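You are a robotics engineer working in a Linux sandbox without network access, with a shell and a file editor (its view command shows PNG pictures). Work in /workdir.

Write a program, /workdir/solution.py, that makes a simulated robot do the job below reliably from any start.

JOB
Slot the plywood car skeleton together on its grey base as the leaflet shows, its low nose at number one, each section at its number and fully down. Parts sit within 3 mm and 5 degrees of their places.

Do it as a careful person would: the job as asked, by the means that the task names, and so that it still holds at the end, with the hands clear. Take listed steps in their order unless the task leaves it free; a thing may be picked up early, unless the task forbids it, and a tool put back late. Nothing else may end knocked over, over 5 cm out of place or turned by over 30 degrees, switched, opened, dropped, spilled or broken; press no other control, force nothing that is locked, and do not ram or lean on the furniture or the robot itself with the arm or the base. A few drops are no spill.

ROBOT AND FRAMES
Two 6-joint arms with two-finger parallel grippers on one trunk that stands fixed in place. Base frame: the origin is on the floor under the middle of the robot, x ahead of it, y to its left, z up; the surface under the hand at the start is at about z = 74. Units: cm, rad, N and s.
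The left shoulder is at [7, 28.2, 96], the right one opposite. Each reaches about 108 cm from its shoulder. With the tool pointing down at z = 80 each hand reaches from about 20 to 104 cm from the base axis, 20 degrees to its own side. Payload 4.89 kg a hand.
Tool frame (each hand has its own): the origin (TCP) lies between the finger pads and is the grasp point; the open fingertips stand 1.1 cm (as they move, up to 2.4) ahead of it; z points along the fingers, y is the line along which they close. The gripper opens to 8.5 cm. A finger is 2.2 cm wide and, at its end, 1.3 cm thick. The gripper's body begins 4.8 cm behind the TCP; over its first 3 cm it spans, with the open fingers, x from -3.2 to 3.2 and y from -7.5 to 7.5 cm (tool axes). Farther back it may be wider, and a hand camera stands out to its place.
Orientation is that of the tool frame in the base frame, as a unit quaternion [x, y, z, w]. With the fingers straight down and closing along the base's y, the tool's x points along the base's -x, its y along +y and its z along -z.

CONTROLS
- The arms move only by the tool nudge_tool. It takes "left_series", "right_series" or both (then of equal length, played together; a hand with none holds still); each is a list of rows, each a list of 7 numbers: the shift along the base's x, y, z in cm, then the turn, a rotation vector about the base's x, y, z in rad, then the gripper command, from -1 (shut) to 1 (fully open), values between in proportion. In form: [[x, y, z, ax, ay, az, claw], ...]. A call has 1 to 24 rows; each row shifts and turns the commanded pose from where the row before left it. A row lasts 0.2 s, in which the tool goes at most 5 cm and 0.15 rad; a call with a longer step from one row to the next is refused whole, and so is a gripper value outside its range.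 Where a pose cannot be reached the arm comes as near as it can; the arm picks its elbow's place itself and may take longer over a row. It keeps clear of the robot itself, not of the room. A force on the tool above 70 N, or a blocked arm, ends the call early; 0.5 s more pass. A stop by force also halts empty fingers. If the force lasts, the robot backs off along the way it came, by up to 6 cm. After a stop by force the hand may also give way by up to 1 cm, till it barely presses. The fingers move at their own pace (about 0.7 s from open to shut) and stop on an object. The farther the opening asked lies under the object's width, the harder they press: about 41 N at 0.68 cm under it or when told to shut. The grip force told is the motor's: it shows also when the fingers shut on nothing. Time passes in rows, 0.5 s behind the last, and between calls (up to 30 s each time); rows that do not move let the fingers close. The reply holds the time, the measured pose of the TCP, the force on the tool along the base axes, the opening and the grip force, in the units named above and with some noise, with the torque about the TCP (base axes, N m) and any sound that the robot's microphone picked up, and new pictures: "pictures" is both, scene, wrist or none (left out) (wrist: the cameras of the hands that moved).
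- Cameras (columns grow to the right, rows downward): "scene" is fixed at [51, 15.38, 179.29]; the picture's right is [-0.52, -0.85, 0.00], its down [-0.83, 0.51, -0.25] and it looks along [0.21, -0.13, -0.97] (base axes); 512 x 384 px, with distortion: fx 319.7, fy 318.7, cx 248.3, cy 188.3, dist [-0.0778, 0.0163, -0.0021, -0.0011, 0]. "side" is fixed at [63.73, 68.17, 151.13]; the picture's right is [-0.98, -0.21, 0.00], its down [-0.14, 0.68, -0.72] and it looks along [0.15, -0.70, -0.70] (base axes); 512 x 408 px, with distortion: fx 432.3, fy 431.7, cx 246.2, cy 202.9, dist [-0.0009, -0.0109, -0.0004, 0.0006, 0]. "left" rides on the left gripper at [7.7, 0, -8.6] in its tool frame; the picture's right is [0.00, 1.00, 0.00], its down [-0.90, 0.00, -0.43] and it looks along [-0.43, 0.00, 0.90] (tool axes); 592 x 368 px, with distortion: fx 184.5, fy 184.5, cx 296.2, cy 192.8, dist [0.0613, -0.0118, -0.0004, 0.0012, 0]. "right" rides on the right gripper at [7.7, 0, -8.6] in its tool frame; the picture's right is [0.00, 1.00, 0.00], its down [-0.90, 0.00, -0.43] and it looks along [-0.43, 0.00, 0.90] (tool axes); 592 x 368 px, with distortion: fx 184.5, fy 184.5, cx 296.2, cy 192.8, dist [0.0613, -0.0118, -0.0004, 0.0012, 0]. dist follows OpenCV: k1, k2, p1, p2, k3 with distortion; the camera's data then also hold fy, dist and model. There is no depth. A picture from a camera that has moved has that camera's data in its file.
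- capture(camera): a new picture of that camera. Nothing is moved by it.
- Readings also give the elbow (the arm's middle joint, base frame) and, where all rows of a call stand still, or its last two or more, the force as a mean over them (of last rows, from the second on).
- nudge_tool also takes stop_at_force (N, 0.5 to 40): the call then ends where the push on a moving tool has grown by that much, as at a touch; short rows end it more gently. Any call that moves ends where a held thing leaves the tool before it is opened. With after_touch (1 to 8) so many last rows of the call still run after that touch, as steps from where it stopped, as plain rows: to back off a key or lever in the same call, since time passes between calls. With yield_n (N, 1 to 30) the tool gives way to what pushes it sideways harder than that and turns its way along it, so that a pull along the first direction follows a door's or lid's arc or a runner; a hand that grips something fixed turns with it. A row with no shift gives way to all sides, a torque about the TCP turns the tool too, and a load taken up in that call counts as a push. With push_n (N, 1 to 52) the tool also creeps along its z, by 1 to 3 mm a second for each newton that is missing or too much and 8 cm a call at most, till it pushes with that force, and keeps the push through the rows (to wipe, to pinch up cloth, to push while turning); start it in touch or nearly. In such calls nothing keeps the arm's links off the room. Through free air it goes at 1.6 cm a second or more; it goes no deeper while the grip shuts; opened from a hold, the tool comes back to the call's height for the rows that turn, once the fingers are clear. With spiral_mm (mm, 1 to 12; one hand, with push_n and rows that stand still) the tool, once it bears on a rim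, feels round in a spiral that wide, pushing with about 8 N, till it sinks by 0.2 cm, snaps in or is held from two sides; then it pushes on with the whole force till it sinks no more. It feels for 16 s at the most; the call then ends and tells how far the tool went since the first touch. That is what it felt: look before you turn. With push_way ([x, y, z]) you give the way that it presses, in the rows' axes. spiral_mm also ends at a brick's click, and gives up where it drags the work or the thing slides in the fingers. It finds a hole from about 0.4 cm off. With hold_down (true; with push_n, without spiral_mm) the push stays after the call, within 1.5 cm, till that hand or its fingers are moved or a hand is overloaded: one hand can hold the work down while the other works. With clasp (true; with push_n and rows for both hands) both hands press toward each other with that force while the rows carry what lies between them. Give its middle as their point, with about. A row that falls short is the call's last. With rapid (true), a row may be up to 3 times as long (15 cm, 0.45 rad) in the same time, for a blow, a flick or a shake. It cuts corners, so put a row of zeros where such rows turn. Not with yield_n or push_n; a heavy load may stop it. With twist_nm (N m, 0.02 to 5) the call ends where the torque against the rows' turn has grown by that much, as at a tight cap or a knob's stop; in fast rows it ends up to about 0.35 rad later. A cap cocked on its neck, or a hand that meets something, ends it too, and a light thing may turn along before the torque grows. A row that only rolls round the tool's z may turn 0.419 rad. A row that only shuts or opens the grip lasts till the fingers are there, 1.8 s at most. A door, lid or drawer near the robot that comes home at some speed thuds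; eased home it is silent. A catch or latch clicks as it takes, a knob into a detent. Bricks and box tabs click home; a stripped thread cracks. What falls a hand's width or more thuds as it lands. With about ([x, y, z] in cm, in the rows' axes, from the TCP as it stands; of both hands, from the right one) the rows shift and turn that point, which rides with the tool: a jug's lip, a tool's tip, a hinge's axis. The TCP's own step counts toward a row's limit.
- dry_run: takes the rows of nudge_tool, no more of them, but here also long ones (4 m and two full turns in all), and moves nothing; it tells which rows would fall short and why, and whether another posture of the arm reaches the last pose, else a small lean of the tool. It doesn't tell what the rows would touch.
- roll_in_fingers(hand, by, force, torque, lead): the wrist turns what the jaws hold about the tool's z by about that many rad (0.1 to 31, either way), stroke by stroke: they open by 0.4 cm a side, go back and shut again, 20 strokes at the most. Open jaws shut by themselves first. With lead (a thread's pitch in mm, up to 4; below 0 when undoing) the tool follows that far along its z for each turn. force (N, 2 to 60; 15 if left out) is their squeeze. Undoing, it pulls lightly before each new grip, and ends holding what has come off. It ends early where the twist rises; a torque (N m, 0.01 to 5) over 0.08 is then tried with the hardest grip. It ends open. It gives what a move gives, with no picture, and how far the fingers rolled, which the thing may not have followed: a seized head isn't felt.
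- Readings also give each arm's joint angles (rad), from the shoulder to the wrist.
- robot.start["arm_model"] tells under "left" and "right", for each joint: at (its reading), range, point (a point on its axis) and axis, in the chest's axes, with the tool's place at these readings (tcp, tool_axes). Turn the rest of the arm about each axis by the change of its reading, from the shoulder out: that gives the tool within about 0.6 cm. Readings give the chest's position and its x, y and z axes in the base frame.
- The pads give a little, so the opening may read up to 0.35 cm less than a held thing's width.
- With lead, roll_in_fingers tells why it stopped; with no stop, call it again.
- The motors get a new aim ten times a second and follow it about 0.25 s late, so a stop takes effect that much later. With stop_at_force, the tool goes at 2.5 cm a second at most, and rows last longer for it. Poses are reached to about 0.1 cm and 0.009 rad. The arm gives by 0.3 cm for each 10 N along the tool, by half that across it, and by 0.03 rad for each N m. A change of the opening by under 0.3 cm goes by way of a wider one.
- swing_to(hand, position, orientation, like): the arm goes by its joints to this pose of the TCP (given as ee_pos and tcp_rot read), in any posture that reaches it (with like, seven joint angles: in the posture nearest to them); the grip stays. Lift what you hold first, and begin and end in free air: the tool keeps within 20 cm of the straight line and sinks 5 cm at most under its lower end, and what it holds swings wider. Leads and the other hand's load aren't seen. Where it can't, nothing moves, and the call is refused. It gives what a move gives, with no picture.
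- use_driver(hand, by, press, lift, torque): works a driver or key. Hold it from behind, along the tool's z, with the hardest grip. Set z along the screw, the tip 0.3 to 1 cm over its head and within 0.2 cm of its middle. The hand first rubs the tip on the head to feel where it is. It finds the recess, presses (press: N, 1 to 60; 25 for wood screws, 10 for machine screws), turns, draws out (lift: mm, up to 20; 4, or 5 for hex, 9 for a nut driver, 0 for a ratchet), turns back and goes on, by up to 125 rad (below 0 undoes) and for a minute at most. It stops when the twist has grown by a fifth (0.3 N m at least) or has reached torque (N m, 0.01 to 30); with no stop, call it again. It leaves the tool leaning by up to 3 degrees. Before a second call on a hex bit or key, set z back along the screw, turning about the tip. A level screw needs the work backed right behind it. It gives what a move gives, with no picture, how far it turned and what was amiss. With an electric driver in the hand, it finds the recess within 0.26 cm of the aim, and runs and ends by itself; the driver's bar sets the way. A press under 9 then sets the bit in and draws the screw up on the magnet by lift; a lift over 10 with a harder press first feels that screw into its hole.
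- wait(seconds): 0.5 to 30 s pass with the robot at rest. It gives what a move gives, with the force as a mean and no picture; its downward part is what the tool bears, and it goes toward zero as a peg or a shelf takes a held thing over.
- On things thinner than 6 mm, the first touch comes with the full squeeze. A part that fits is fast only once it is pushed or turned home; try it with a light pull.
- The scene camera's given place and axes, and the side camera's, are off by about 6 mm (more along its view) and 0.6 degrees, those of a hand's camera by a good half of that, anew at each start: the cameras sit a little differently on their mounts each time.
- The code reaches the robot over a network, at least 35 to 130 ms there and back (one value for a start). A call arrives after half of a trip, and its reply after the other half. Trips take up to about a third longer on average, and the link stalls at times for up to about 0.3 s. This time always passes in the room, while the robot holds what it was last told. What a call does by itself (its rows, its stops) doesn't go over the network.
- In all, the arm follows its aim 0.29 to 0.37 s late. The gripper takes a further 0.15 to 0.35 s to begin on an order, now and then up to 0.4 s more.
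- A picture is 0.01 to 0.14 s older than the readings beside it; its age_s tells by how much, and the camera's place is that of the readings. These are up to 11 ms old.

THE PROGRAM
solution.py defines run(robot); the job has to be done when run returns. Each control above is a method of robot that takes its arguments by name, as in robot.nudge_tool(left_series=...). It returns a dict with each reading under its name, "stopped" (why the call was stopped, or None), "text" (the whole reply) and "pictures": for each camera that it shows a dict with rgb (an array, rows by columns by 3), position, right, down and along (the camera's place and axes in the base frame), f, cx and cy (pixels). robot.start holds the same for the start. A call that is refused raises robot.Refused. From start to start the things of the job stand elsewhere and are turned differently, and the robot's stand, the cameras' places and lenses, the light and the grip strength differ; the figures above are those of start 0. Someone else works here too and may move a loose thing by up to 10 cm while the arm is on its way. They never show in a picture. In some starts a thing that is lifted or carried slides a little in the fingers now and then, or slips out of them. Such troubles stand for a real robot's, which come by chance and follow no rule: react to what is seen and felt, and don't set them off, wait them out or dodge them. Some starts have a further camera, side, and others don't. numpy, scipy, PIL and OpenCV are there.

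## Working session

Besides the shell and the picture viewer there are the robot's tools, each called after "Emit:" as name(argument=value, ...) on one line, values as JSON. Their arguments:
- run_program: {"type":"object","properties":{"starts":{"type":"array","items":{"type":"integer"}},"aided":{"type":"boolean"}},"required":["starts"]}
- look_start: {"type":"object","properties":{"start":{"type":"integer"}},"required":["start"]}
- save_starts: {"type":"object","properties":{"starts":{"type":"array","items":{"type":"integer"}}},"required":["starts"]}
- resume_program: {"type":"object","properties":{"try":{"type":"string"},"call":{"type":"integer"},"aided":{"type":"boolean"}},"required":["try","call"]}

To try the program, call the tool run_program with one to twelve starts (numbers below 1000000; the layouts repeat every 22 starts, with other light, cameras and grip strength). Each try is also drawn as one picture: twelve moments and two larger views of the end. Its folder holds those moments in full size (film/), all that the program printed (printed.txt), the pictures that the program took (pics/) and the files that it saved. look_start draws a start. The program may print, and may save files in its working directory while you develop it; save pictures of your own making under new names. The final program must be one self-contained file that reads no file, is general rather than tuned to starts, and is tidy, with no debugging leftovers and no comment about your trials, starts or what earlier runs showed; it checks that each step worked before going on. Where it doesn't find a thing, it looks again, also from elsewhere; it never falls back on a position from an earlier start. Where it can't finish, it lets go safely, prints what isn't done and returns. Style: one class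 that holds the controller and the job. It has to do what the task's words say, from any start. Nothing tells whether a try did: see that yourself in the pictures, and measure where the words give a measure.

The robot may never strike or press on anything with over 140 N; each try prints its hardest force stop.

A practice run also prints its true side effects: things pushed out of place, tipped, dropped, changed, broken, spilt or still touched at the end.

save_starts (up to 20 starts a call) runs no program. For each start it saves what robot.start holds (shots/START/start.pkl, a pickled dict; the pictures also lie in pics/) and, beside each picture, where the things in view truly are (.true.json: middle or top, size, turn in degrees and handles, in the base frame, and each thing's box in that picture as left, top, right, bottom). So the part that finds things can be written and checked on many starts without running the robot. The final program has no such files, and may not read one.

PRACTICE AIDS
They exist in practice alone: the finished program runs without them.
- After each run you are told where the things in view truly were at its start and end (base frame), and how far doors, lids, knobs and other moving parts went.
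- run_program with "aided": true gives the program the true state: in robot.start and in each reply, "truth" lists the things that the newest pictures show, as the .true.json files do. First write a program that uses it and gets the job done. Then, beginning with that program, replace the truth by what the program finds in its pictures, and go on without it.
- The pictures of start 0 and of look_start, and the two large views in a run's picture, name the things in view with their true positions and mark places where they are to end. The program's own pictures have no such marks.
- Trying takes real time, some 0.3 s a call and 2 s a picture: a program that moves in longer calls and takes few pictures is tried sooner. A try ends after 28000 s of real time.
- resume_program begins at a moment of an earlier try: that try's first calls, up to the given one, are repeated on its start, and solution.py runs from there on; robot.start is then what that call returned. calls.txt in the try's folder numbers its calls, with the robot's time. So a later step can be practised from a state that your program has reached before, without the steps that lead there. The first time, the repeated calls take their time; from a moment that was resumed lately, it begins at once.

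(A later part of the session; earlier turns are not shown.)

```bash
cd /workdir && wc -l src/* && cat src/a_geo.py src/b_see.py
```

```text
  151 src/a_geo.py
  226 src/b_see.py
   78 src/c_kit.py
   51 src/collect.py
  126 src/d_wheel.py
  206 src/e_plate.py
  120 src/f_lost.py
  245 src/g_plan.py
  588 src/h_job.py
   97 src/z_dev.py
   32 src/zz_drops.txt
 1920 total
"""Slots the plywood car skeleton together on its grey base.

Poses are 4 x 4 matrices, lengths are in cm. The kit frame has its origin in the
middle of the grey plate's top, x away from the numbers, y toward number one.
A plate's frame is at the middle of its foot, x along it, y through it, z up.
A wheel's frame is at its centre, y along its axle.
"""
from functools import lru_cache
from itertools import product
from operator import itemgetter
from types import SimpleNamespace

import cv2
import numpy as np
from scipy.ndimage import gaussian_filter, maximum_filter1d
from scipy.spatial.distance import cdist
from scipy.spatial.transform import Rotation

inv = np.linalg.inv
norm = np.linalg.norm
first = itemgetter(0)


# ------------------------------------------------------------------ geometry

def shift(x=0.0, y=0.0, z=0.0):
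    pose = np.eye(4)
    pose[:3, 3] = x, y, z
    return pose


def twist(rotvec):
    pose = np.eye(4)
    pose[:3, :3] = cv2.Rodrigues(np.asarray(rotvec, float))[0]
    return pose


def turn(axis, degrees):
    return twist(np.radians(degrees) * np.eye(3)["xyz".index(axis)])


def rotvec(pose):
    return Rotation.from_matrix(pose[:3, :3]).as_rotvec()


def carry(pose, points):
    """The points of a frame, in the frame that the pose is given in."""
    return np.asarray(points, float) @ pose[:3, :3].T + pose[:3, 3]


def unit(vectors):
    return vectors / np.maximum(norm(vectors, axis=-1, keepdims=True), 1e-9)


def spun(pose, vector):
    """The pose turned about its own origin by a rotation vector in base axes."""
    result = twist(vector) @ pose
    result[:3, 3] = pose[:3, 3]
    return result


def altered(record, **changes):
    return SimpleNamespace(**{**vars(record), **changes})


DOWN = turn("y", 180)
UP = np.array([0.0, 0.0, 1.0])
HANDS = ("left", "right")
OTHER = {"left": "right", "right": "left"}
SIDE = {"left": 1, "right": -1}


# ---------------------------------------------------------------- the robot

FULL_OPENING = 8.5
CAMERA_PLACE = np.array([7.7, 0.0, -8.6])
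CAMERA_SLANT = 25.5
ARM_RADIUS = 7.0


def arm_geometry(model, chest):
    """The few lengths that decide what an arm reaches."""
    points, axes = np.array(model["point"]), np.array(model["axis"])
    across = axes[1]
    forward = (points[6] - points[5]) @ axes[5]
    wrist = points[5] + forward * axes[5]
    links = [points[3] - points[1], points[4] - points[3]]
    tool = np.array(model["tcp"]) - wrist
    return SimpleNamespace(
        shoulder=points[0] + chest, offset=(wrist - points[0]) @ across,
        length=sum(norm(link - (link @ across) * across) for link in links),
        wrist=abs(forward), tool=norm(tool), roll=model["range"][6][1],
        branch=np.sign(forward * np.cross(across, tool) @ axes[5]))


def posture(arm, pose):
    """How much reach is to spare at a pose (below 0: none), the last joint's turn, and the wrist's three joints."""
    ahead = pose[:3, 2]
    wrist = pose[:3, 3] - arm.tool * ahead - arm.shoulder
    radius = max(np.hypot(wrist[0], wrist[1]), 30.0)
    heading = np.arctan2(wrist[1], wrist[0]) - np.arcsin(arm.offset / radius)
    nx, ny = -np.sin(heading), np.cos(heading)
    link = arm.branch * np.array([ny * ahead[2], -nx * ahead[2], nx * ahead[1] - ny * ahead[0]])
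    bend = norm(link)
    link /= max(bend, 1e-9)
    roll = np.arctan2(link @ pose[:3, 1], -link @ pose[:3, 0])
    joints = wrist, wrist - arm.wrist * link, wrist - arm.wrist * link - arm.offset * np.array([nx, ny, 0.0])
    span = norm(joints[2])
    spare = min(arm.length - span, span - 25.0, 40 * (bend - 0.3), 40 * (arm.roll - 0.12 - abs(roll)))
    return spare, roll, joints


def split_turn(pose):
    """A tool pose as a lean (rotation vector) after a turn about the vertical."""
    axis = np.cross(-UP, pose[:3, 2])
    lean = unit(axis) * np.arctan2(norm(axis), -pose[2, 2])
    upright = twist(-lean) @ pose
    return lean, np.arctan2(-upright[1, 0], -upright[0, 0])


def between(arm, start, end, step=3.0, angle=0.1):
    """Poses along a straight line, turning the way round that the last joint allows."""
    (lean0, yaw0), (lean1, yaw1) = split_turn(start), split_turn(end)
    roll = posture(arm, start)[1] - posture(arm, end)[1]
    yaw = roll + (yaw1 - yaw0 - roll + np.pi) % (2 * np.pi) - np.pi
    way = end[:3, 3] - start[:3, 3]
    count = int(max(norm(way) / step, (abs(yaw) + norm(lean1 - lean0)) / angle)) + 1
    return [shift(*(start[:3, 3] + t * way)) @ twist(lean0 + t * (lean1 - lean0))
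            @ twist((yaw0 + t * yaw) * UP) @ DOWN for t in np.arange(1, count + 1) / count]


def dogleg(arm, start, held, goal, along):
    """Tool poses that take a load to its goal: it is turned and taken across a direction first, then along it."""
    def behind(pose):
        return along * (along @ ((start - pose) @ held)[:3, 3])

    end = goal @ inv(held)
    way = [shift(*behind(pose)) @ pose for pose in [start] + between(arm, start, end, 1.0, 0.05)]
    way += [shift(*left) @ end for left in np.linspace(behind(end), 0, int(norm(behind(end))) + 2)[1:]]
    rolls, limit = np.unwrap([posture(arm, pose)[1] for pose in way]), arm.roll - 0.13
    return [spun(pose, excess * UP) for pose, excess in zip(way, rolls - np.clip(rolls, -limit, limit))][:-1] + [end]


def fingertips(opening):
    """How far the fingertips stand ahead of the TCP."""
    return np.sqrt(5.72 ** 2 - (opening / 2 - 0.55) ** 2) - 3.3


def tool_pose(camera, yaw, pitch):
    """The tool pose that puts the hand's camera at a place, the fingers raised by pitch."""
    return shift(*camera) @ turn("z", yaw) @ turn("y", -pitch) @ DOWN @ shift(*-CAMERA_PLACE)


def gripper_boxes(opening):
    """The hand as boxes in the tool frame, each as two opposite corners; the first ten are the fingers."""
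    tip, pad = fingertips(opening), opening / 2
    knuckle = np.interp(opening, (2.0, 5.0), (-0.3, -2.2))
    finger = [((-1.1, pad, tip - 3.8), (1.1, pad + 0.7, tip)),
              ((-1.1, pad + 0.7, tip - 3.8), (1.1, pad + 1.3, tip - 0.6)),
              ((-1.5, pad + 0.7, -4.8), (1.5, pad + 3.65, knuckle)),
              ((-2.0, pad + 0.7, -4.8), (2.0, pad + 3.65, knuckle - 1.5)),
              ((-2.0, 5.7, -7.7), (2.0, 7.5, -3.6))]
    body = [((-2.0, -5.7, -7.7), (2.0, 5.7, -4.8)), ((-5.0, -1.5, -13.0), (-2.7, 1.5, -7.2)),
            ((-4.2, -4.5, -17.0), (4.2, 4.5, -7.7)), ((5.4, -2.6, -12.0), (10.2, 2.6, -7.0)),
            ((-5.5, -5.5, -29.0), (5.5, 5.5, -17.0))]
    return np.concatenate([finger, np.multiply(finger, (1, -1, 1)), body])


@lru_cache
def gripper_points(opening):
    """Points that outline the hand, and the extra room that each should have."""
    points, room = [], []
    for index, box in enumerate(gripper_boxes(opening)):
        spacing, sides, extra = (0.45, 2, 0.0) if index < 10 else (1.6, 1, 0.5)
        grid = np.array(list(product(*(np.linspace(a, b, int(abs(b - a) / spacing) + 2) for a, b in box.T))))
        points.append(grid[np.isclose(grid[:, None], box).any(1).sum(1) >= sides])
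        room += [extra] * len(points[-1])
    return np.concatenate(points), np.array(room)


def hand_cloud(pose, opening):
    """The hand at a pose as a cloud of balls: rows of a centre and a radius."""
    points, room = gripper_points(round(opening, 1))
    return np.c_[carry(pose, points), room]


def arm_cloud(arm, pose, opening):
    """The hand with its wrist and half of its forearm, as a cloud of balls."""
    outer, middle, inner = posture(arm, pose)[2]
    bulge = np.sqrt(max(arm.length ** 2 - inner @ inner, 0.0)) * unit(np.cross(np.cross(inner, UP), inner))
    links = np.linspace([outer, middle, inner], [middle, inner, (3 * inner + bulge) / 4], 5).reshape(-1, 3)
    return np.r_[hand_cloud(pose, opening), np.c_[arm.shoulder + links, np.full(len(links), ARM_RADIUS)]]


def outline_cloud(thing, pose):
    return np.c_[carry(pose, thing.points), np.zeros(len(thing.points))]


def within_reach(arm, pose):
    """The pose, drawn toward the shoulder as far as the arm's reach demands."""
    inward = unit((arm.shoulder - pose[:3, 3]) * (1, 1, 0))
    drawn = (shift(*way * inward) @ pose for way in np.arange(0, 15, 0.1))
    return next((near for near in drawn if posture(arm, near)[0] >= 0.1), pose)


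# ------------------------------------------------------------------ pictures

FAR = 1000.0


def make_view(camera, picture, opening=None):
    """A picture with its camera; for a hand's camera the fingers are masked out."""
    pose = shift(*picture["position"])
    axes = np.transpose([picture["right"], picture["down"], picture["along"]])
    pose[:3, :3] = Rotation.from_matrix(axes).as_matrix()
    view = SimpleNamespace(
        camera=camera, pose=pose, image=picture["rgb"].astype(np.float32),
        focal=np.array([picture["f"], picture.get("fy", picture["f"])]),
        centre=np.array([picture["cx"], picture["cy"]]), dist=picture.get("dist", np.zeros(5)))
    free = np.zeros(view.image.shape[:2], np.uint8)
    free[2:-2, 2:-2] = 1
    if opening is not None:
        lens = shift(*CAMERA_PLACE) @ turn("y", -CAMERA_SLANT) @ turn("z", 90)
        for box in gripper_boxes(opening)[:11]:
            corners = carry(inv(lens), list(product(*box.T)))
            cv2.fillConvexPoly(free, cv2.convexHull(pixels(view, corners).astype(np.int32)), 0)
        free = cv2.erode(free, np.ones((9, 9), np.uint8))
    view.free, view.depth = free.astype(np.float32), np.full(free.shape, FAR, np.float32)
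    return view


def pixels(view, points):
    """Where points given in the camera's frame show in its picture."""
    flat = points[..., :2] / np.maximum(points[..., 2:], 0.45 * norm(points[..., :2], axis=-1, keepdims=True) + 1e-6)
    x, y = flat[..., 0], flat[..., 1]
    k1, k2, p1, p2, k3 = view.dist
    r2 = x * x + y * y
    gain = 1 + r2 * (k1 + r2 * (k2 + r2 * k3))
    bent = np.stack([x * gain + 2 * p1 * x * y + p2 * (r2 + 2 * x * x),
                     y * gain + 2 * p2 * x * y + p1 * (r2 + 2 * y * y)], -1)
    return bent * view.focal + view.centre


def sample(image, places, border=cv2.BORDER_CONSTANT):
    """The image's values at pixel places, which may come in any shape."""
    flat = places.reshape(-1, 2).astype(np.float32)
    table = np.resize(flat, (len(flat) // 1024 + 1, 1024, 2))
    values = cv2.remap(image, table, None, cv2.INTER_LINEAR, borderMode=border)
    return values.reshape((-1,) + image.shape[2:])[:len(flat)].reshape(places.shape[:-1] + image.shape[2:])


def in_sight(view, places, ranges):
    """Whether nothing known covers what lies at these pixel places and ranges."""
    return (sample(view.free, places) > 0.9) & (sample(view.depth, places) > ranges - 0.6)


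def look_up(view, points):
    """The colours that a view shows at places in the base frame, and whether it shows them."""
    local = carry(inv(view.pose), points)
    places = pixels(view, local)
    return sample(view.image, places), in_sight(view, places, norm(local, axis=-1))


def depth_map(view, points, spread):
    """For each pixel, the range of the nearest of the points that show within a square around it."""
    local = carry(inv(view.pose), np.reshape(points, (-1, 3)))
    columns, rows = np.round(pixels(view, local)).astype(int).T + 1
    depth = np.full(np.add(view.free.shape, 2), FAR, np.float32)
    np.minimum.at(depth, (rows.clip(0, depth.shape[0] - 1), columns.clip(0, depth.shape[1] - 1)), norm(local, axis=1))
    return cv2.erode(depth[1:-1, 1:-1], np.ones((spread, spread)))


def veiled(view, plates):
    """The view with the plates standing in the way of what lies behind them."""
    faces = [carry(plate.pose, plate.face) for plate in plates] + [np.zeros((0, 3))]
    return altered(view, depth=depth_map(view, np.concatenate(faces), 5))


def lattice(xs, ys, z=0.0):
    return np.stack(np.meshgrid(xs, ys, [z], indexing="ij"), -1)[:, :, 0].astype(float)


def circle(count):
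    angles = np.arange(count) * 2 * np.pi / count
    return np.stack([np.cos(angles), np.sin(angles), 0 * angles], -1)


def chroma(colours):
    return colours - np.mean(colours, axis=-1, keepdims=True)


def edge_points(points, along, outward, step=(0, 0, 0)):
    """Points of an outline with its direction, its outside and the colour step met going out.

    A step of zero stands for any change of colour.
    """
    return np.stack(np.broadcast_arrays(points, along, outward, unit(np.asarray(step, float))), 1)


def find_edges(view, seen_as, edges, reach):
    """Looks across each point of an outline for the edge; seen_as is its frame in the camera's."""
    points, along, outward, step = edges.transpose(1, 0, 2)
    local = carry(seen_as, points)
    places = pixels(view, local)
    normals = unit(pixels(view, carry(seen_as, points + 0.01 * along)) - places)[:, ::-1] * (1, -1)
    outside = pixels(view, carry(seen_as, points + 0.01 * outward)) - places
    normals *= np.sign(np.sum(normals * outside, 1, keepdims=True))
    span = np.maximum(reach * view.focal[0] / np.maximum(local[:, 2:], 1.0), 1.5)
    offsets = np.arange(-np.ceil(span.max()) - 1, np.ceil(span.max()) + 1.1, 0.5)
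    line = places[:, None] + normals[:, None] * offsets[:, None]
    rise = sample(view.image, line + normals[:, None]) - sample(view.image, line - normals[:, None])
    strength = np.where(step.any(1)[:, None], np.einsum("nsc,nc->ns", rise, step), norm(rise, axis=2))
    peak = (strength >= np.roll(strength, 1, 1)) & (strength >= np.roll(strength, -1, 1))
    rank = peak * strength * (np.abs(offsets) <= span) * (1 - 0.4 * (offsets / span) ** 2)
    best, rows = np.clip(rank.argmax(1), 2, len(offsets) - 3), np.arange(len(points))
    before, top, after = (strength[rows, best + k] for k in (-2, 0, 2))
    offset = offsets[best] + np.clip(0.5 * (after - before) / np.maximum(2 * top - before - after, 1e-3), -0.5, 0.5)
    shown = (in_sight(view, line, norm(local, axis=1, keepdims=True)) | (np.abs(offsets) > span + 1)).all(1)
    light = np.clip(sample(view.image, places).mean(1) / 100, 0.4, 1.0)
    weight = shown * np.clip((rank[rows, best] / light - 4) / 16, 0, 1)
    return SimpleNamespace(points=points, places=places + normals * offset[:, None], normals=normals,
                           weight=weight, shown=shown, span=span[:, 0])


def fit_edges(views, outline, placing, spread, reaches):
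    """Fits parameters so that an outline lies on the edges in the views.

    placing(params, view) is the outline's frame in that camera's, outline(eye) gives the
    edges seen from a place in that frame, spread is how far each parameter may be off.
    Returns the parameters and, for each view, the share of the shown outline that fits.
    """
    params, spread = np.zeros(len(spread)), np.asarray(spread, float)
    for reach in reaches:
        frames = [placing(params, view) for view in views]
        found = [find_edges(view, frame, outline(inv(frame)[:3, 3]), reach) for view, frame in zip(views, frames)]

        def misses(values):
            return [np.sum((pixels(view, carry(placing(values, view), edge.points)) - edge.places) * edge.normals, 1)
                    for view, edge in zip(views, found)]

        weight = np.concatenate([edge.weight for edge in found])
        scale = np.concatenate([0.25 * edge.span for edge in found])
        miss = np.concatenate(misses(params))
        slopes = np.transpose([np.concatenate(misses(params + change)) - miss
                               for change in 0.01 * np.diag(spread)]) / 0.01
        change = np.zeros(len(spread))
        for loose in (4, 2, 1.5, 1, 1, 1):
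            trust = weight / (1 + ((miss + slopes @ change) / (loose * scale)) ** 2) ** 2
            change = -np.linalg.solve((slopes.T * trust) @ slopes + np.eye(len(spread)),
                                      (slopes.T * trust) @ miss + params / spread)
        params = params + change * spread
    shares = [np.sum((edge.weight > 0.3) & (np.abs(miss) < 0.7)) / max(edge.shown.sum(), 0.3 * len(miss), 1)
              for edge, miss in zip(found, misses(params))]
    return params, np.array(shares)


def mean_of_best(shares, count):
    return np.sort(shares)[-count:].mean()


def nudged(values):
    """The pose made of three shifts and a rotation vector."""
    return shift(*values[:3]) @ twist(values[3:6])


def fit_pose(views, outline, guess, spread, reaches, height=0.0):
    """The pose near a guess that fits an outline to the views, and the share of it that fits in each.

    spread is how far the guess may be off along and about its own axes, taken at a height over its origin.
    """
    free = np.eye(6)[np.flatnonzero(spread)]

    def pose(params):
        return guess @ shift(z=height) @ nudged(params @ free) @ shift(z=-height)

    params, shares = fit_edges(views, outline, lambda params, view: inv(view.pose) @ pose(params), free @ spread, reaches)
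    return pose(params), shares
```

```bash
cd /workdir && cat src/h_job.py
```

```text
# ------------------------------------------------------------------- the job

SAFE_LEVEL, HEADROOM = 13.8, 2.0
MOST_SETBACKS, MOST_STEPS = 12, 100
STILL = np.zeros(6)

# A lookout is the place of a hand's camera in the kit frame, with the tool's yaw and pitch.
BASE_LOOKOUTS = {hand: [((-2, 26 * side, 22), -90 * side, 40), ((-3, 11 * side, 24), -90 * side, 0), ((-8, 6 * side, 22), 0, 0),
                        ((-4, -5 * side, 23), 90 * side, 0), ((-22, 0, 18), 0, 40)] for hand, side in SIDE.items()}
CAR_LOOKOUTS = [lookout for side in (1, -1) for lookout in (
    ((-20, 9 * side, 20), 0, 35), ((6, 10 * side, 27), 0, 0), ((19, 19 * side, 23), -130 * side, 0))]
RACK_LOOKOUTS = [((7, 42, 22), -90, 15), ((-6, 29, 26), 0, 10)]
WHEEL_LOOKOUTS = [((-4, 0, 23), 0, 40), ((-8, -28, 30), 0, 5), ((6, -26, 28), 0, 20), ((8, -48, 28), 90, 20)]
SPARE_LOOKOUTS = RACK_LOOKOUTS + [((18, 22, 28), 0, 10), ((18, -8, 28), 0, 10)]
# The yaw, elevation and pitch from which a lost plate is looked for, at first and after that.
BEARINGS = ([(-105, 55, 30), (-55, 50, 35), (0, 85, 0), (0, 48, 37), (55, 50, 35), (105, 55, 30)],
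            [(-150, 68, 0), (-80, 38, 45), (80, 38, 45), (150, 68, 0)])


class SkeletonBuilder:
    """Drives both arms and builds the car. A step that goes wrong raises RuntimeError and is tried anew."""

    def __init__(self, robot):
        self.robot, self.readings = robot, robot.start
        chest = np.array(robot.start["chest position"])
        self.arms = {hand: arm_geometry(robot.start["arm_model"][hand], chest) for hand in HANDS}
        self.gapes, self.loads = dict.fromkeys(HANDS, FULL_OPENING), dict.fromkeys(HANDS)
        self.kit, self.mounts = shift(75, 0, BASE_TOP), {}
        self.profiles = [make_profile("the far side profile", 1), make_profile("the near side profile", -1)]
        self.sections = [make_section(number) for number in range(1, len(SECTIONS) + 1)]
        self.pockets = [SimpleNamespace(name=f"the {'far' if x > CAR_X else 'near'} {'front' if y > 0 else 'rear'} wheel",
                                        seat=shift(x, y, RADIUS) @ LENGTHWISE, placed=False, setbacks=[])
                        for x, y in POCKETS]
        self.loose_wheels, self.tried_grips, self.in_doubt = [], [], False

    # moving

    def pose(self, hand):
        pose = shift(*self.readings[hand + "_ee_pos"])
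        pose[:3, :3] = Rotation.from_quat(self.readings[hand + "_tcp_rot"]).as_matrix()
        return pose

    def opening(self, hand):
        return self.readings[hand + "_opening"]

    def holder(self):
        """The hand that holds something, if any."""
        return next((hand for hand in HANDS if self.loads[hand]), None)

    def check_loads(self):
        for hand, load in self.loads.items():
            if load and self.opening(hand) < 0.15:
                load.pose, self.loads[hand] = self.pose(hand) @ load.held, None
                raise RuntimeError("it slipped out of the fingers")

    def play(self, hand, steps, **guard):
        """Runs steps (a shift and a turn each) and tells whether they ended at a touch."""
        claw = 2 * self.gapes[hand] / FULL_OPENING - 1
        rows = [np.append(np.round(step, 4), claw).tolist() for step in steps]
        for start in range(0, len(rows), 24):
            self.readings = self.robot.nudge_tool(**{hand + "_series": rows[start:start + 24]}, **guard)
            stopped = self.readings["stopped"]
            if stopped and "as much as was asked" not in stopped:
                self.readings = self.robot.wait(seconds=1.5)
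                self.check_loads()
                raise RuntimeError(stopped)
            self.check_loads()
            if stopped:
                return True
        return False

    def follow(self, hand, poses):
        poses = [self.pose(hand)] + poses
        steps = [np.append(end[:3, 3] - start[:3, 3], rotvec(end @ inv(start))) for start, end in zip(poses, poses[1:])]
        stride = 2.5 if self.loads[hand] else 4.95
        rows = [step / count for step in steps
                for count in [int(max(norm(step[:3]) / stride, norm(step[3:]) / 0.148)) + 1] for _ in range(count)]
        self.play(hand, rows + [STILL])

    def slide(self, hand, way, pace=1.0, **guard):
        """Shifts a hand without turning it, and tells whether that ended at a touch."""
        count = int(norm(way) / pace) + 1
        return self.play(hand, [np.append(np.divide(way, count), np.zeros(3))] * count, **guard)

    def set_fingers(self, hand, gape):
        if gape != self.gapes[hand]:
            self.gapes[hand] = gape
            self.play(hand, [STILL])

    def raised(self, hand, pose):
        """The pose lifted until an empty hand clears everything on the table, and a loaded one what lies under it."""
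        arm, load = self.arms[hand], self.loads[hand]
        for _ in range(2):
            if load:
                cloud = np.r_[arm_cloud(arm, pose, self.opening(hand)), outline_cloud(load, pose @ load.held)]
                lift = HEADROOM + max(overlap(solid, cloud) for solid in self.surroundings(load))
            else:
                cloud = arm_cloud(arm, pose, self.gapes[hand])
                lift = self.kit[2, 3] + SAFE_LEVEL - np.min(cloud[:, 2] - cloud[:, 3])
            pose = within_reach(arm, shift(z=max(lift, 0.0)) @ pose)
        return pose

    def ascent(self, hand, height):
        """Poses that take a hand straight up to a height."""
        arm, start = self.arms[hand], self.pose(hand)
        top = shift(z=max(height - start[2, 3], 0.0)) @ start
        return [within_reach(arm, pose) for pose in between(arm, start, top, 2.4 if self.loads[hand] else 4.5)]

    def travel(self, hand, target, gape=FULL_OPENING):
        """Takes an empty hand up, and over everything on the table to a pose at or above the target."""
        top = self.raised(hand, self.pose(hand))
        way = self.ascent(hand, top[2, 3])
        if gape != self.gapes[hand]:
            if top[2, 3] > self.pose(hand)[2, 3] + 0.5:
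                self.follow(hand, way)
            way, self.gapes[hand] = [], gape
        way += [self.raised(hand, pose) for pose in between(self.arms[hand], top, self.raised(hand, target), 4.5, 0.14)]
        self.follow(hand, way)

    def haul(self, hand, goal):
        """Carries a load to its goal or over it, no higher than it must."""
        arm = self.arms[hand]
        way = dogleg(arm, self.pose(hand), self.loads[hand].held, goal, self.kit[:3, 1])
        needed = maximum_filter1d([self.raised(hand, pose)[2, 3] for pose in way], 9)
        heights = np.minimum(np.maximum.accumulate(needed), np.maximum.accumulate(needed[::-1])[::-1])
        way = [within_reach(arm, shift(z=height - pose[2, 3]) @ pose) for height, pose in zip(heights, way)]
        self.follow(hand, self.ascent(hand, heights[0]) + way[::-2][::-1])

    def park(self, hand):
        if norm(self.pose(hand) - parked(hand)) > 1.0 and not self.loads[hand]:
            self.travel(hand, parked(hand))

    def make_room(self, hand, poses):
        """Parks the other hand unless it is well clear of the poses on its own side."""
        ends = (0, 0, 0), (0, 0, -24)
        idle = np.max(SIDE[hand] * carry(self.pose(OTHER[hand]), ends)[:, 1])
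        if min(np.min(SIDE[hand] * carry(pose, ends)[:, 1]) for pose in poses) < idle + 13:
            self.park(OTHER[hand])

    def settle(self, hand, target, point, tolerance=0.07):
        """Brings the hand to a pose nearby, minding most where a point of the tool frame ends."""
        for _ in range(3):
            if norm(rotvec(target @ inv(self.pose(hand)))) < 0.011:
                break
            self.follow(hand, between(self.arms[hand], self.pose(hand), target, 1.0, 0.05))
        for _ in range(4):
            miss = carry(target, point) - carry(self.pose(hand), point)
            if norm(miss[:2]) < tolerance and abs(miss[2]) < 0.2 + tolerance:
                break
            self.slide(hand, miss)

    def lower(self, hand, target, point, stride=8.0, pace=0.5, way=UP):
        """Goes down to a pose in stages, the last against a way, until it is there or touches; returns the height left."""
        height = carry(self.pose(hand), point)[2] - carry(target, point)[2]
        for left in [*np.arange(STANDOFF, height - 0.8, stride)[::-1], 0.0]:
            stage = within_reach(self.arms[hand], shift(*left * UP + min(left, STANDOFF) * (way - UP)) @ target)
            if self.slide(hand, carry(stage, point) - carry(self.pose(hand), point), pace, stop_at_force=5):
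                break
            if left == STANDOFF and not self.loads[hand]:
                self.settle(hand, stage, point, 0.17)
        return carry(self.pose(hand), point)[2] - carry(target, point)[2]

    def feel_down(self, hand, goal, height):
        """Eases a load down to a height over its goal, giving way to what it meets; returns the height left."""
        point, way = self.loads[hand].held[:3, 3], np.zeros(3)
        for _ in range(12):
            left = carry(self.pose(hand), point)[2] - goal[2, 3] - height
            if left < 0.06:
                break
            way[2] = -min(0.3, left)
            self.play(hand, [np.append(way, np.zeros(3)), STILL, STILL])
            force = np.array(self.readings[hand + "_mean force"])
            torque = 100 * np.array(self.readings[hand + "_ft_torque"]) - np.cross(self.pose(hand)[:3, :3] @ point, force)
            tipping = torque @ goal[:3, 1]
            way = np.clip(0.04 * np.sign(force) * np.maximum(np.abs(force) - 0.4, 0), -0.12, 0.12)
            way += 0.1 * np.sign(tipping) * (abs(tipping) > 25) * goal[:3, 0]
            if force[2] > 10:
                break
            if abs(tipping) > 45:
                self.slide(hand, way * (1, 1, 0) + 0.3 * UP)
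                way = np.zeros(3)
        return carry(self.pose(hand), point)[2] - goal[2, 3] - height

    def shut_on(self, hand, thing, target, hold):
        """Shuts the fingers at a target; if they close on about the hold's width, the thing becomes the hand's load."""
        self.set_fingers(hand, 0.0)
        if 0.9 * hold.width - 0.2 < self.opening(hand) < hold.gape - 0.35:
            thing.held = shift(*(inv(self.pose(hand)) @ target)[:3, 3] * (1, 0, 1)) @ inv(hold.grip)
            self.loads[hand] = thing
        return self.loads[hand] is thing

    def lift(self, hand, target, hold):
        """Lifts what was gripped at a target till it hangs square between the pads, or lowers it again; tells which."""
        for _ in range(3):
            if self.slide(hand, STANDOFF * UP, 0.5, stop_at_force=15):
                break
            if self.opening(hand) < hold.width + 0.2:
                return True
        self.lower(hand, target, (0, 0, 0))
        return False

    def grasp(self, hand, thing, target, hold, way=UP):
        """Lowers the open fingers over a thing, shuts them on it and lifts it a little."""
        thing.origin = thing.pose
        if self.lower(hand, target, (0, 0, fingertips(hold.width)), way=way) > 0.4:
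            trouble = "the fingers met something on their way down"
        elif not self.shut_on(hand, thing, target, hold):
            trouble = "the fingers did not close on it"
        elif not self.lift(hand, target, hold):
            trouble = "it did not come free"
        else:
            return
        self.release(hand, hold.gape, STANDOFF * way)
        raise RuntimeError(trouble)

    def release(self, hand, gape, way):
        self.loads[hand] = None
        self.set_fingers(hand, min(gape, FULL_OPENING))
        self.slide(hand, way, 1.5)

    def put_back(self):
        """Sets what a hand still holds down where it came from."""
        if hand := self.holder():
            load = self.loads[hand]
            target, point = load.origin @ inv(load.held), load.held[:3, 3]
            self.park(OTHER[hand])
            self.haul(hand, load.origin)
            self.settle(hand, self.raised(hand, target), point)
            self.lower(hand, target, point)
            self.release(hand, self.opening(hand) + LETTING_GO, STANDOFF * way_out(target))

    # looking

    def look(self, camera):
        picture = self.robot.capture(camera=camera)["pictures"][camera]
        view = make_view(camera, picture, self.opening(camera) if camera in HANDS else None)
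        view.pose = view.pose @ self.mounts.get(camera, np.eye(4))
        return view

    def look_from(self, hand, lookouts):
        views = []
        for lookout in lookouts:
            self.park(OTHER[hand])
            self.travel(hand, self.kit @ tool_pose(*lookout))
            views.append(self.look(hand))
        return views

    def look_around(self, lookouts):
        """Views from the lookouts, each taken by the hand that reaches it best."""
        def viewer(lookout):
            return max(HANDS, key=lambda hand: posture(self.arms[hand], self.kit @ tool_pose(*lookout))[0])

        hands = sorted(HANDS, key=lambda hand: -norm(self.pose(hand) - parked(hand)))
        return [view for hand in hands for view in self.look_from(hand, [each for each in lookouts if viewer(each) == hand])]

    def resting(self, without=None):
        return [plate for plate in self.profiles + self.sections if plate.resting and plate is not without]

    def screened(self, views, without=None):
        """The views, knowing what the plates at rest cover in them."""
        return [veiled(view, self.resting(without)) for view in views]

    def solids(self, without=None):
        seated = [self.kit @ pocket.seat for pocket in self.pockets if pocket.placed]
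        return fixtures(self.kit) + self.resting(without) + [wheel_solid(wheel) for wheel in seated]

    def surroundings(self, without=None):
        return self.solids(without) + [wheel_solid(wheel) for wheel in self.loose_wheels]

    def find_base(self):
        """Finds the base, and with its help how each camera truly sits; returns the views taken."""
        def overviews():
            yield self.look("scene")
            for each in HANDS:
                yield from self.look_from(each, [((-15, 10 * SIDE[each], 45), 0, 0)])

        for hand in HANDS:
            self.park(hand)
        for overview in overviews():
            score, kit = match_base(overview, self.kit, 45, range(0, 360, 5), 0.6)
            if score > 0.6:
                break
        else:
            raise RuntimeError("the base was not found")
        self.kit = kit
        left = self.look_from("left", BASE_LOOKOUTS["left"][::-1] + RACK_LOOKOUTS)
        right = self.look_from("right", BASE_LOOKOUTS["right"] + WHEEL_LOOKOUTS)
        rough = match_base(left[2], self.kit, 4, range(-4, 5), 0.2)[1]
        kit, mounts, shares = calibrate(left[:5] + right[:5], rough)
        if np.median(shares) < 0.6:
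            raise RuntimeError("the base could not be measured")
        self.kit, self.mounts = kit, mounts
        return [altered(view, pose=view.pose @ mounts[view.camera]) for view in left + right]
< truncated lines 296-298 >
..."Measures the base anew, since its board slides on the table when it is pushed."""
        views = self.screened(views)
        kit, sure = fit_base(views, self.kit)
        if not sure:
            matches = [match_base(view, self.kit, 12, range(-30, 31, 3), 0.3) for view in views]
            kit, sure = fit_base(views, max(matches, key=first)[1])
        if sure:
            for plate in self.resting():
                plate.pose = kit @ inv(self.kit) @ plate.pose
            self.kit = kit

    def find_wheels(self, views):
        """Finds the seated and the loose wheels; returns how many are accounted for.

        A wheel that was seen seated counts as gone only if its pocket looks empty and a loose one too many shows.
        """
        views, emptied = self.screened(views), []
        for pocket in self.pockets:
            pose, share = fit_wheel(views, self.kit @ pocket.seat, 0.6, 0.3, 0.02)
            if share > 0.55 and is_seated(pose, self.kit @ pocket.seat):
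                pocket.placed = True
            elif pocket.placed:
                emptied.append((share, pocket))
        seated = [self.kit @ pocket.seat for pocket in self.pockets if pocket.placed]
        fits = [fit_wheel(views, guess, 1.0, 0.5, 0.08) for guess in self.loose_wheels + spot_wheels(views, self.kit)]
        wheels = []
        for pose, share in sorted(fits, key=lambda fit: -fit[1]):
            if share > 0.75 and all(norm((pose - other)[:3, 3]) > 1.2 for other in seated + wheels):
                wheels.append(pose)
        for _, pocket in sorted(emptied, key=first)[:max(len(seated + wheels) - len(self.pockets), 0)]:
            pocket.placed = False
        empty = sum(not pocket.placed for pocket in self.pockets)
        self.loose_wheels = wheels[:empty]
        return len(self.pockets) - empty + len(self.loose_wheels)

    def find_plate(self, plate):
        """Looks from all round for a plate that is not where it was thought to be."""
        spot = np.clip(carry(inv(self.kit), plate.pose[:3, 3]), (-5, -25, 0), (24, 33, 0))
        views = []
        for bearings, enough in zip(BEARINGS, (0.72, 0.62)):
            views += self.look_around([(carry(turn("z", yaw) @ turn("y", rise), (-31, 0, 0)) + spot, yaw, pitch)
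                                       for yaw, rise, pitch in bearings])
            self.follow_base(views)
            if self.check_plate(plate, views):
                return
            score, pose = locate_plate(self.screened(views), self.kit, plate, self.resting())
            if score > enough:
                plate.pose, plate.resting = pose, True
                return
        raise RuntimeError("it was not found")

    def check_plate(self, plate, views):
        """Tells whether a plate shows at its place in the car, fully down."""
        goal = self.kit @ plate.seats[0]
        plate.placed = plate.resting = sits_at(self.screened(views, plate), plate, goal)
        plate.pose = goal if plate.placed else plate.pose
        return plate.placed

    def survey(self):
        views = self.find_base()
        holders = [[shift(x, 0, BOARD) @ turn("z", yaw) for yaw in (90, -90)] for x in PROFILE_HOLDERS]
        holders += [[shift(x, y, BOARD) @ LENGTHWISE for x, y in SECTION_HOLDERS]] * len(self.sections)
        matches = [(*match_crest(views if plate.colour is None else views[5:7], plate, self.kit @ places), plate)
                   for plate, places in zip(self.profiles + self.sections, holders)]
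        for score, pose, plate in sorted(matches, key=first, reverse=True):
            plate.pose, plate.home = pose, inv(self.kit) @ pose
            plate.resting = score > 0.18 and all(norm((pose - other.pose)[:3, 3]) > 2.0 for other in self.resting(plate))
        self.find_wheels(views)

    def inspect(self):
        """Checks what has been built so far, and finds the wheels that are still loose."""
        wheels_in = all(pocket.placed for pocket in self.pockets)
        views = self.look_around(CAR_LOOKOUTS + ([] if wheels_in else WHEEL_LOOKOUTS[1:]))
        self.follow_base(views)
        for profile in self.profiles:
            if profile.placed and not self.sections[0].placed:
                self.check_plate(profile, views)
        if self.find_wheels(views) < len(self.pockets):
            self.find_wheels(views + self.look_around(SPARE_LOOKOUTS + (WHEEL_LOOKOUTS[1:] if wheels_in else [])))
        self.in_doubt = False

    # plates

    def take_plate(self, plate, goals):
        """Grips a plate and lifts it; returns the goal that suits the grip, or None."""
        plan = plan_plate(self.arms, self.surroundings(plate), plate, goals, self.tried_grips)
        plate.resting = False
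        if plan is None:
            raise RuntimeError("the fingers cannot get at it")
        hand, pick = plan.hand, plate.pose @ plan.pick
        standoff = shift(*STANDOFF * way_out(pick))
        self.tried_grips.append(pick)
        self.make_room(hand, [pick, parked(OTHER[hand]) if plan.goal is None else plan.goal @ plan.grip])
        self.travel(hand, standoff @ pick, plan.gape)
        if plate.pose[2, 2] > 0.99:
            pose, shares = fit_standing([self.look(hand)], plate, plate.pose)
            if shares[0] < 0.5:
                raise RuntimeError("it was not where it had been")
            plate.pose, pick = pose, pose @ plan.pick
        self.settle(hand, self.raised(hand, standoff @ pick), (0, 0, fingertips(plan.width)), 0.4)
        self.grasp(hand, plate, pick, plan, way_out(pick))
        return plan.goal

    def hand_over(self, plate, goals):
        """Passes a plate to the other hand, which takes it so that it can be set in; returns the goal for that."""
        giver = self.holder()
        taker = OTHER[giver]
        plan = plan_handover(self.arms, self.surroundings(plate), plate, goals, giver, self.opening(giver))
        if plan is None:
            raise RuntimeError("it cannot be set in as it is held")
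        self.park(taker)
        self.haul(giver, plan.pose)
        self.travel(taker, plan.pose @ plan.grip @ shift(z=-PASSING_STANDOFF), plan.gape)
        pose = self.pose(giver) @ plate.held
        for advance, slack in ((0.0, 1.5), (4.0, 0.6)):
            pose, shares = fit_plate([self.look(hand) for hand in HANDS], plate, pose, slack)
            target = pose @ plan.grip
            self.settle(taker, target @ shift(z=-4.0), (0, 0, fingertips(plan.width)), 0.2)
            if shares.max() < 0.45 or self.slide(taker, advance * target[:3, 2], 0.5, stop_at_force=5):
                break
        else:
            if self.shut_on(taker, plate, target, plan):
                self.release(giver, self.opening(giver) + LETTING_GO, -PASSING_STANDOFF * self.pose(giver)[:3, 2])
                self.park(giver)
                plate.origin = self.kit @ plate.home
                return plan.goal
        self.release(taker, plan.gape, -PASSING_STANDOFF * self.pose(taker)[:3, 2])
        raise RuntimeError("the other hand could not take it")

    def watch_plate(self, hand, plate, searches):
        """Measures with the other hand's camera how a plate sits in a hand."""
        view = self.look(OTHER[hand])
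        for search in searches:
            pose, shares = fit_facing(view, plate, self.pose(hand) @ plate.held, search)
            if shares[0] > 0.45:
                plate.held = inv(self.pose(hand)) @ pose
                return
        raise RuntimeError("it could not be seen in the hand")

    def insert(self, plate, goal):
        """Carries a plate over its goal, eases it down into its forks or slots and lets go of it."""
        hand = self.holder()
        x, y, z = carry(inv(self.kit), goal[:3, 3])
        if plate.colour is None:
            aside = min(SIDE[hand] * inv(plate.held)[0, 3], 0.0)
            lookout, mouth = ((x - 27, SIDE[hand] * aside, 20), 0, 50), FORK_HEIGHT
        else:
            lookout = (x, y - 28 * SIDE[hand], 20), 90 * SIDE[hand], 50
            mouth = np.interp(y - 0.55 * np.sign(y + 1), self.profiles[0].xs, self.profiles[0].tops) - z
        entry = shift(z=mouth + 0.5) @ goal
        self.haul(hand, goal)
        self.travel(OTHER[hand], self.kit @ tool_pose(*lookout))
        self.watch_plate(hand, plate, (2.0, 4.0))
        self.settle(hand, self.raised(hand, goal @ inv(plate.held)), plate.held[:3, 3], 0.4)
        if self.lower(hand, entry @ inv(plate.held), plate.held[:3, 3]) > 0.4:
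            raise RuntimeError("it met something on its way down")
        self.watch_plate(hand, plate, (0.8,))
        self.settle(hand, entry @ inv(plate.held), plate.held[:3, 3])
        if plate.colour is None:
            if self.feel_down(hand, goal, 1.2) > 0.2:
                raise RuntimeError("it did not pass the stops")
            plate.held = inv(self.pose(hand)) @ shift(z=carry(self.pose(hand), plate.held[:3, 3])[2] - goal[2, 3]) @ goal
        for _ in range(3):
            left = self.lower(hand, goal @ inv(plate.held), plate.held[:3, 3], 3.0, 0.4)
            if left < 0.2 or plate.colour is None or self.feel_down(hand, goal, max(left - 1.0, 0.0)) > 0.3:
                break
        if left > 1.8:
            raise RuntimeError("it did not go down")
        plate.pose = goal
        self.release(hand, PLY_GAPE, 3.0 * UP)

    def place_plate(self, plate):
        hand, goals = self.holder(), list(self.kit @ plate.seats)
        if hand:
            goal = plan_insertion(self.arms[hand], self.surroundings(plate), plate, goals, inv(plate.held))[1]
        else:
            goal = self.take_plate(plate, goals)
        self.insert(plate, self.hand_over(plate, goals) if goal is None else goal)
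        if not self.check_plate(plate, [self.look(hand) for hand in HANDS]):
            raise RuntimeError("it does not sit in its place")

    # wheels

    def sight_wheel(self, hand, wheel, slack):
        pose, share = fit_wheel(self.screened([self.look(hand)]), wheel, slack, 0.03, 0.01)
        if share < 0.5:
            raise RuntimeError("it was not where it had been")
        return pose

    def take_wheel(self, seats):
        plan = plan_wheel(self.arms, self.solids(), self.loose_wheels, seats, self.tried_grips)
        if plan is None:
            raise RuntimeError("no wheel was found within reach")
        hand, grip, hub = plan.hand, plan.grip, inv(plan.grip)[:3, 3]
        self.tried_grips.append(plan.frame @ grip)
        self.make_room(hand, [frame @ grip for frame in (plan.frame, *seats)])
        self.travel(hand, plan.frame @ grip, plan.gape)
        wheel = self.sight_wheel(hand, plan.frame, 1.0)
        self.settle(hand, self.raised(hand, wheel @ grip), hub, 0.6)
        if self.slide(hand, carry(shift(z=5) @ wheel @ grip, hub) - carry(self.pose(hand), hub), 0.5, stop_at_force=5):
            raise RuntimeError("the fingers met something on their way down")
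        wheel = self.sight_wheel(hand, wheel, 0.6)
        self.settle(hand, shift(z=5) @ wheel @ grip, hub, 0.25)
        self.grasp(hand, SimpleNamespace(pose=wheel, points=RADIUS * circle(12)[:, [0, 2, 1]]), wheel @ grip, plan)
        self.loose_wheels = [other for other in self.loose_wheels if other is not plan.wheel]

    def watch_wheel(self, hand):
        """Measures with its own camera how a wheel sits in a hand."""
        wheel, share = fit_wheel(self.screened([self.look(hand)]), self.pose(hand) @ self.loads[hand].held, 0.8, 0.5, 0.15)
        if share > 0.7:
            self.loads[hand].held = inv(self.pose(hand)) @ wheel

    def place_wheel(self, pocket):
        """Carries a wheel round the car to a pocket, or to the relay if it cannot be set in as it is held."""
        seat = self.kit @ pocket.seat
        seats = seat, self.kit @ RELAY
        if not self.holder():
            self.take_wheel(seats)
        hand = self.holder()
        wheel = self.loads[hand]
        goal = plan_seating(self.arms[hand], self.surroundings(), seats, inv(wheel.held))[1]
        if goal is None:
            raise RuntimeError("it cannot be set in as it is held")
        self.haul(hand, goal)
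        self.settle(hand, self.raised(hand, goal @ inv(wheel.held)), wheel.held[:3, 3], 0.3)
        if self.lower(hand, shift(z=1.2) @ goal @ inv(wheel.held), wheel.held[:3, 3], 12.0) > 0.4:
            raise RuntimeError("it met something on its way down")
        self.watch_wheel(hand)
        self.settle(hand, shift(z=1.2) @ goal @ inv(wheel.held), wheel.held[:3, 3], 0.1)
        if self.feel_down(hand, goal, 0.0) > 0.25:
            raise RuntimeError("it did not go down")
        self.release(hand, WHEEL_RELEASE, 4.0 * UP)
        pocket.placed = is_seated(self.sight_wheel(hand, goal, 0.6), seat)
        if not pocket.placed:
            raise RuntimeError("it does not sit in its pocket")

    # the whole

    def attempt(self, step, *arguments):
        """Runs a step; returns what went wrong in it, or None."""
        try:
            step(*arguments)
        except (RuntimeError, self.robot.Refused) as setback:
            self.in_doubt = True
            return str(setback)

    def persist(self, step, *arguments):
        """Runs a step until it works, a few times at the most, and tells whether it did."""
        return any(self.attempt(step, *arguments) is None for _ in range(3))

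    def advance(self, stage, part):
        """Does the next thing that a part needs. The car is looked over after a setback, and between the stages."""
        if self.holder() and len(part.setbacks) % 3 == 0:
            self.put_back()
        elif not self.holder() and stage is not self.pockets and not part.resting:
            self.find_plate(part)
        elif not self.holder() and self.in_doubt:
            self.inspect()
        else:
            place = self.place_wheel if stage is self.pockets else self.place_plate
            place(part)
            self.in_doubt = all(each.placed for each in stage)

    def unfinished(self):
        """The parts that are not in place, each with its stage, in the leaflet's order."""
        return [(stage, part) for stage in (self.profiles, self.pockets, self.sections) for part in stage if not part.placed]

    def assemble(self):
        for _ in range(MOST_STEPS):
            if not self.unfinished():
                return
            stage, part = self.unfinished()[0]
            if setback := self.attempt(self.advance, stage, part):
                part.setbacks.append(setback)
                if len(part.setbacks) == MOST_SETBACKS:
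                    return

    def build(self):
        if self.persist(self.survey):
            self.assemble()
        else:
            print("The base was not found.")
        self.persist(self.put_back)
        for hand in HANDS:
            self.persist(self.park, hand)
        for _, part in self.unfinished():
            print(f"Not done: {part.name} is not in place.", *(f"Last try: {last}." for last in part.setbacks[-1:]))


def run(robot):
    SkeletonBuilder(robot).build()
```

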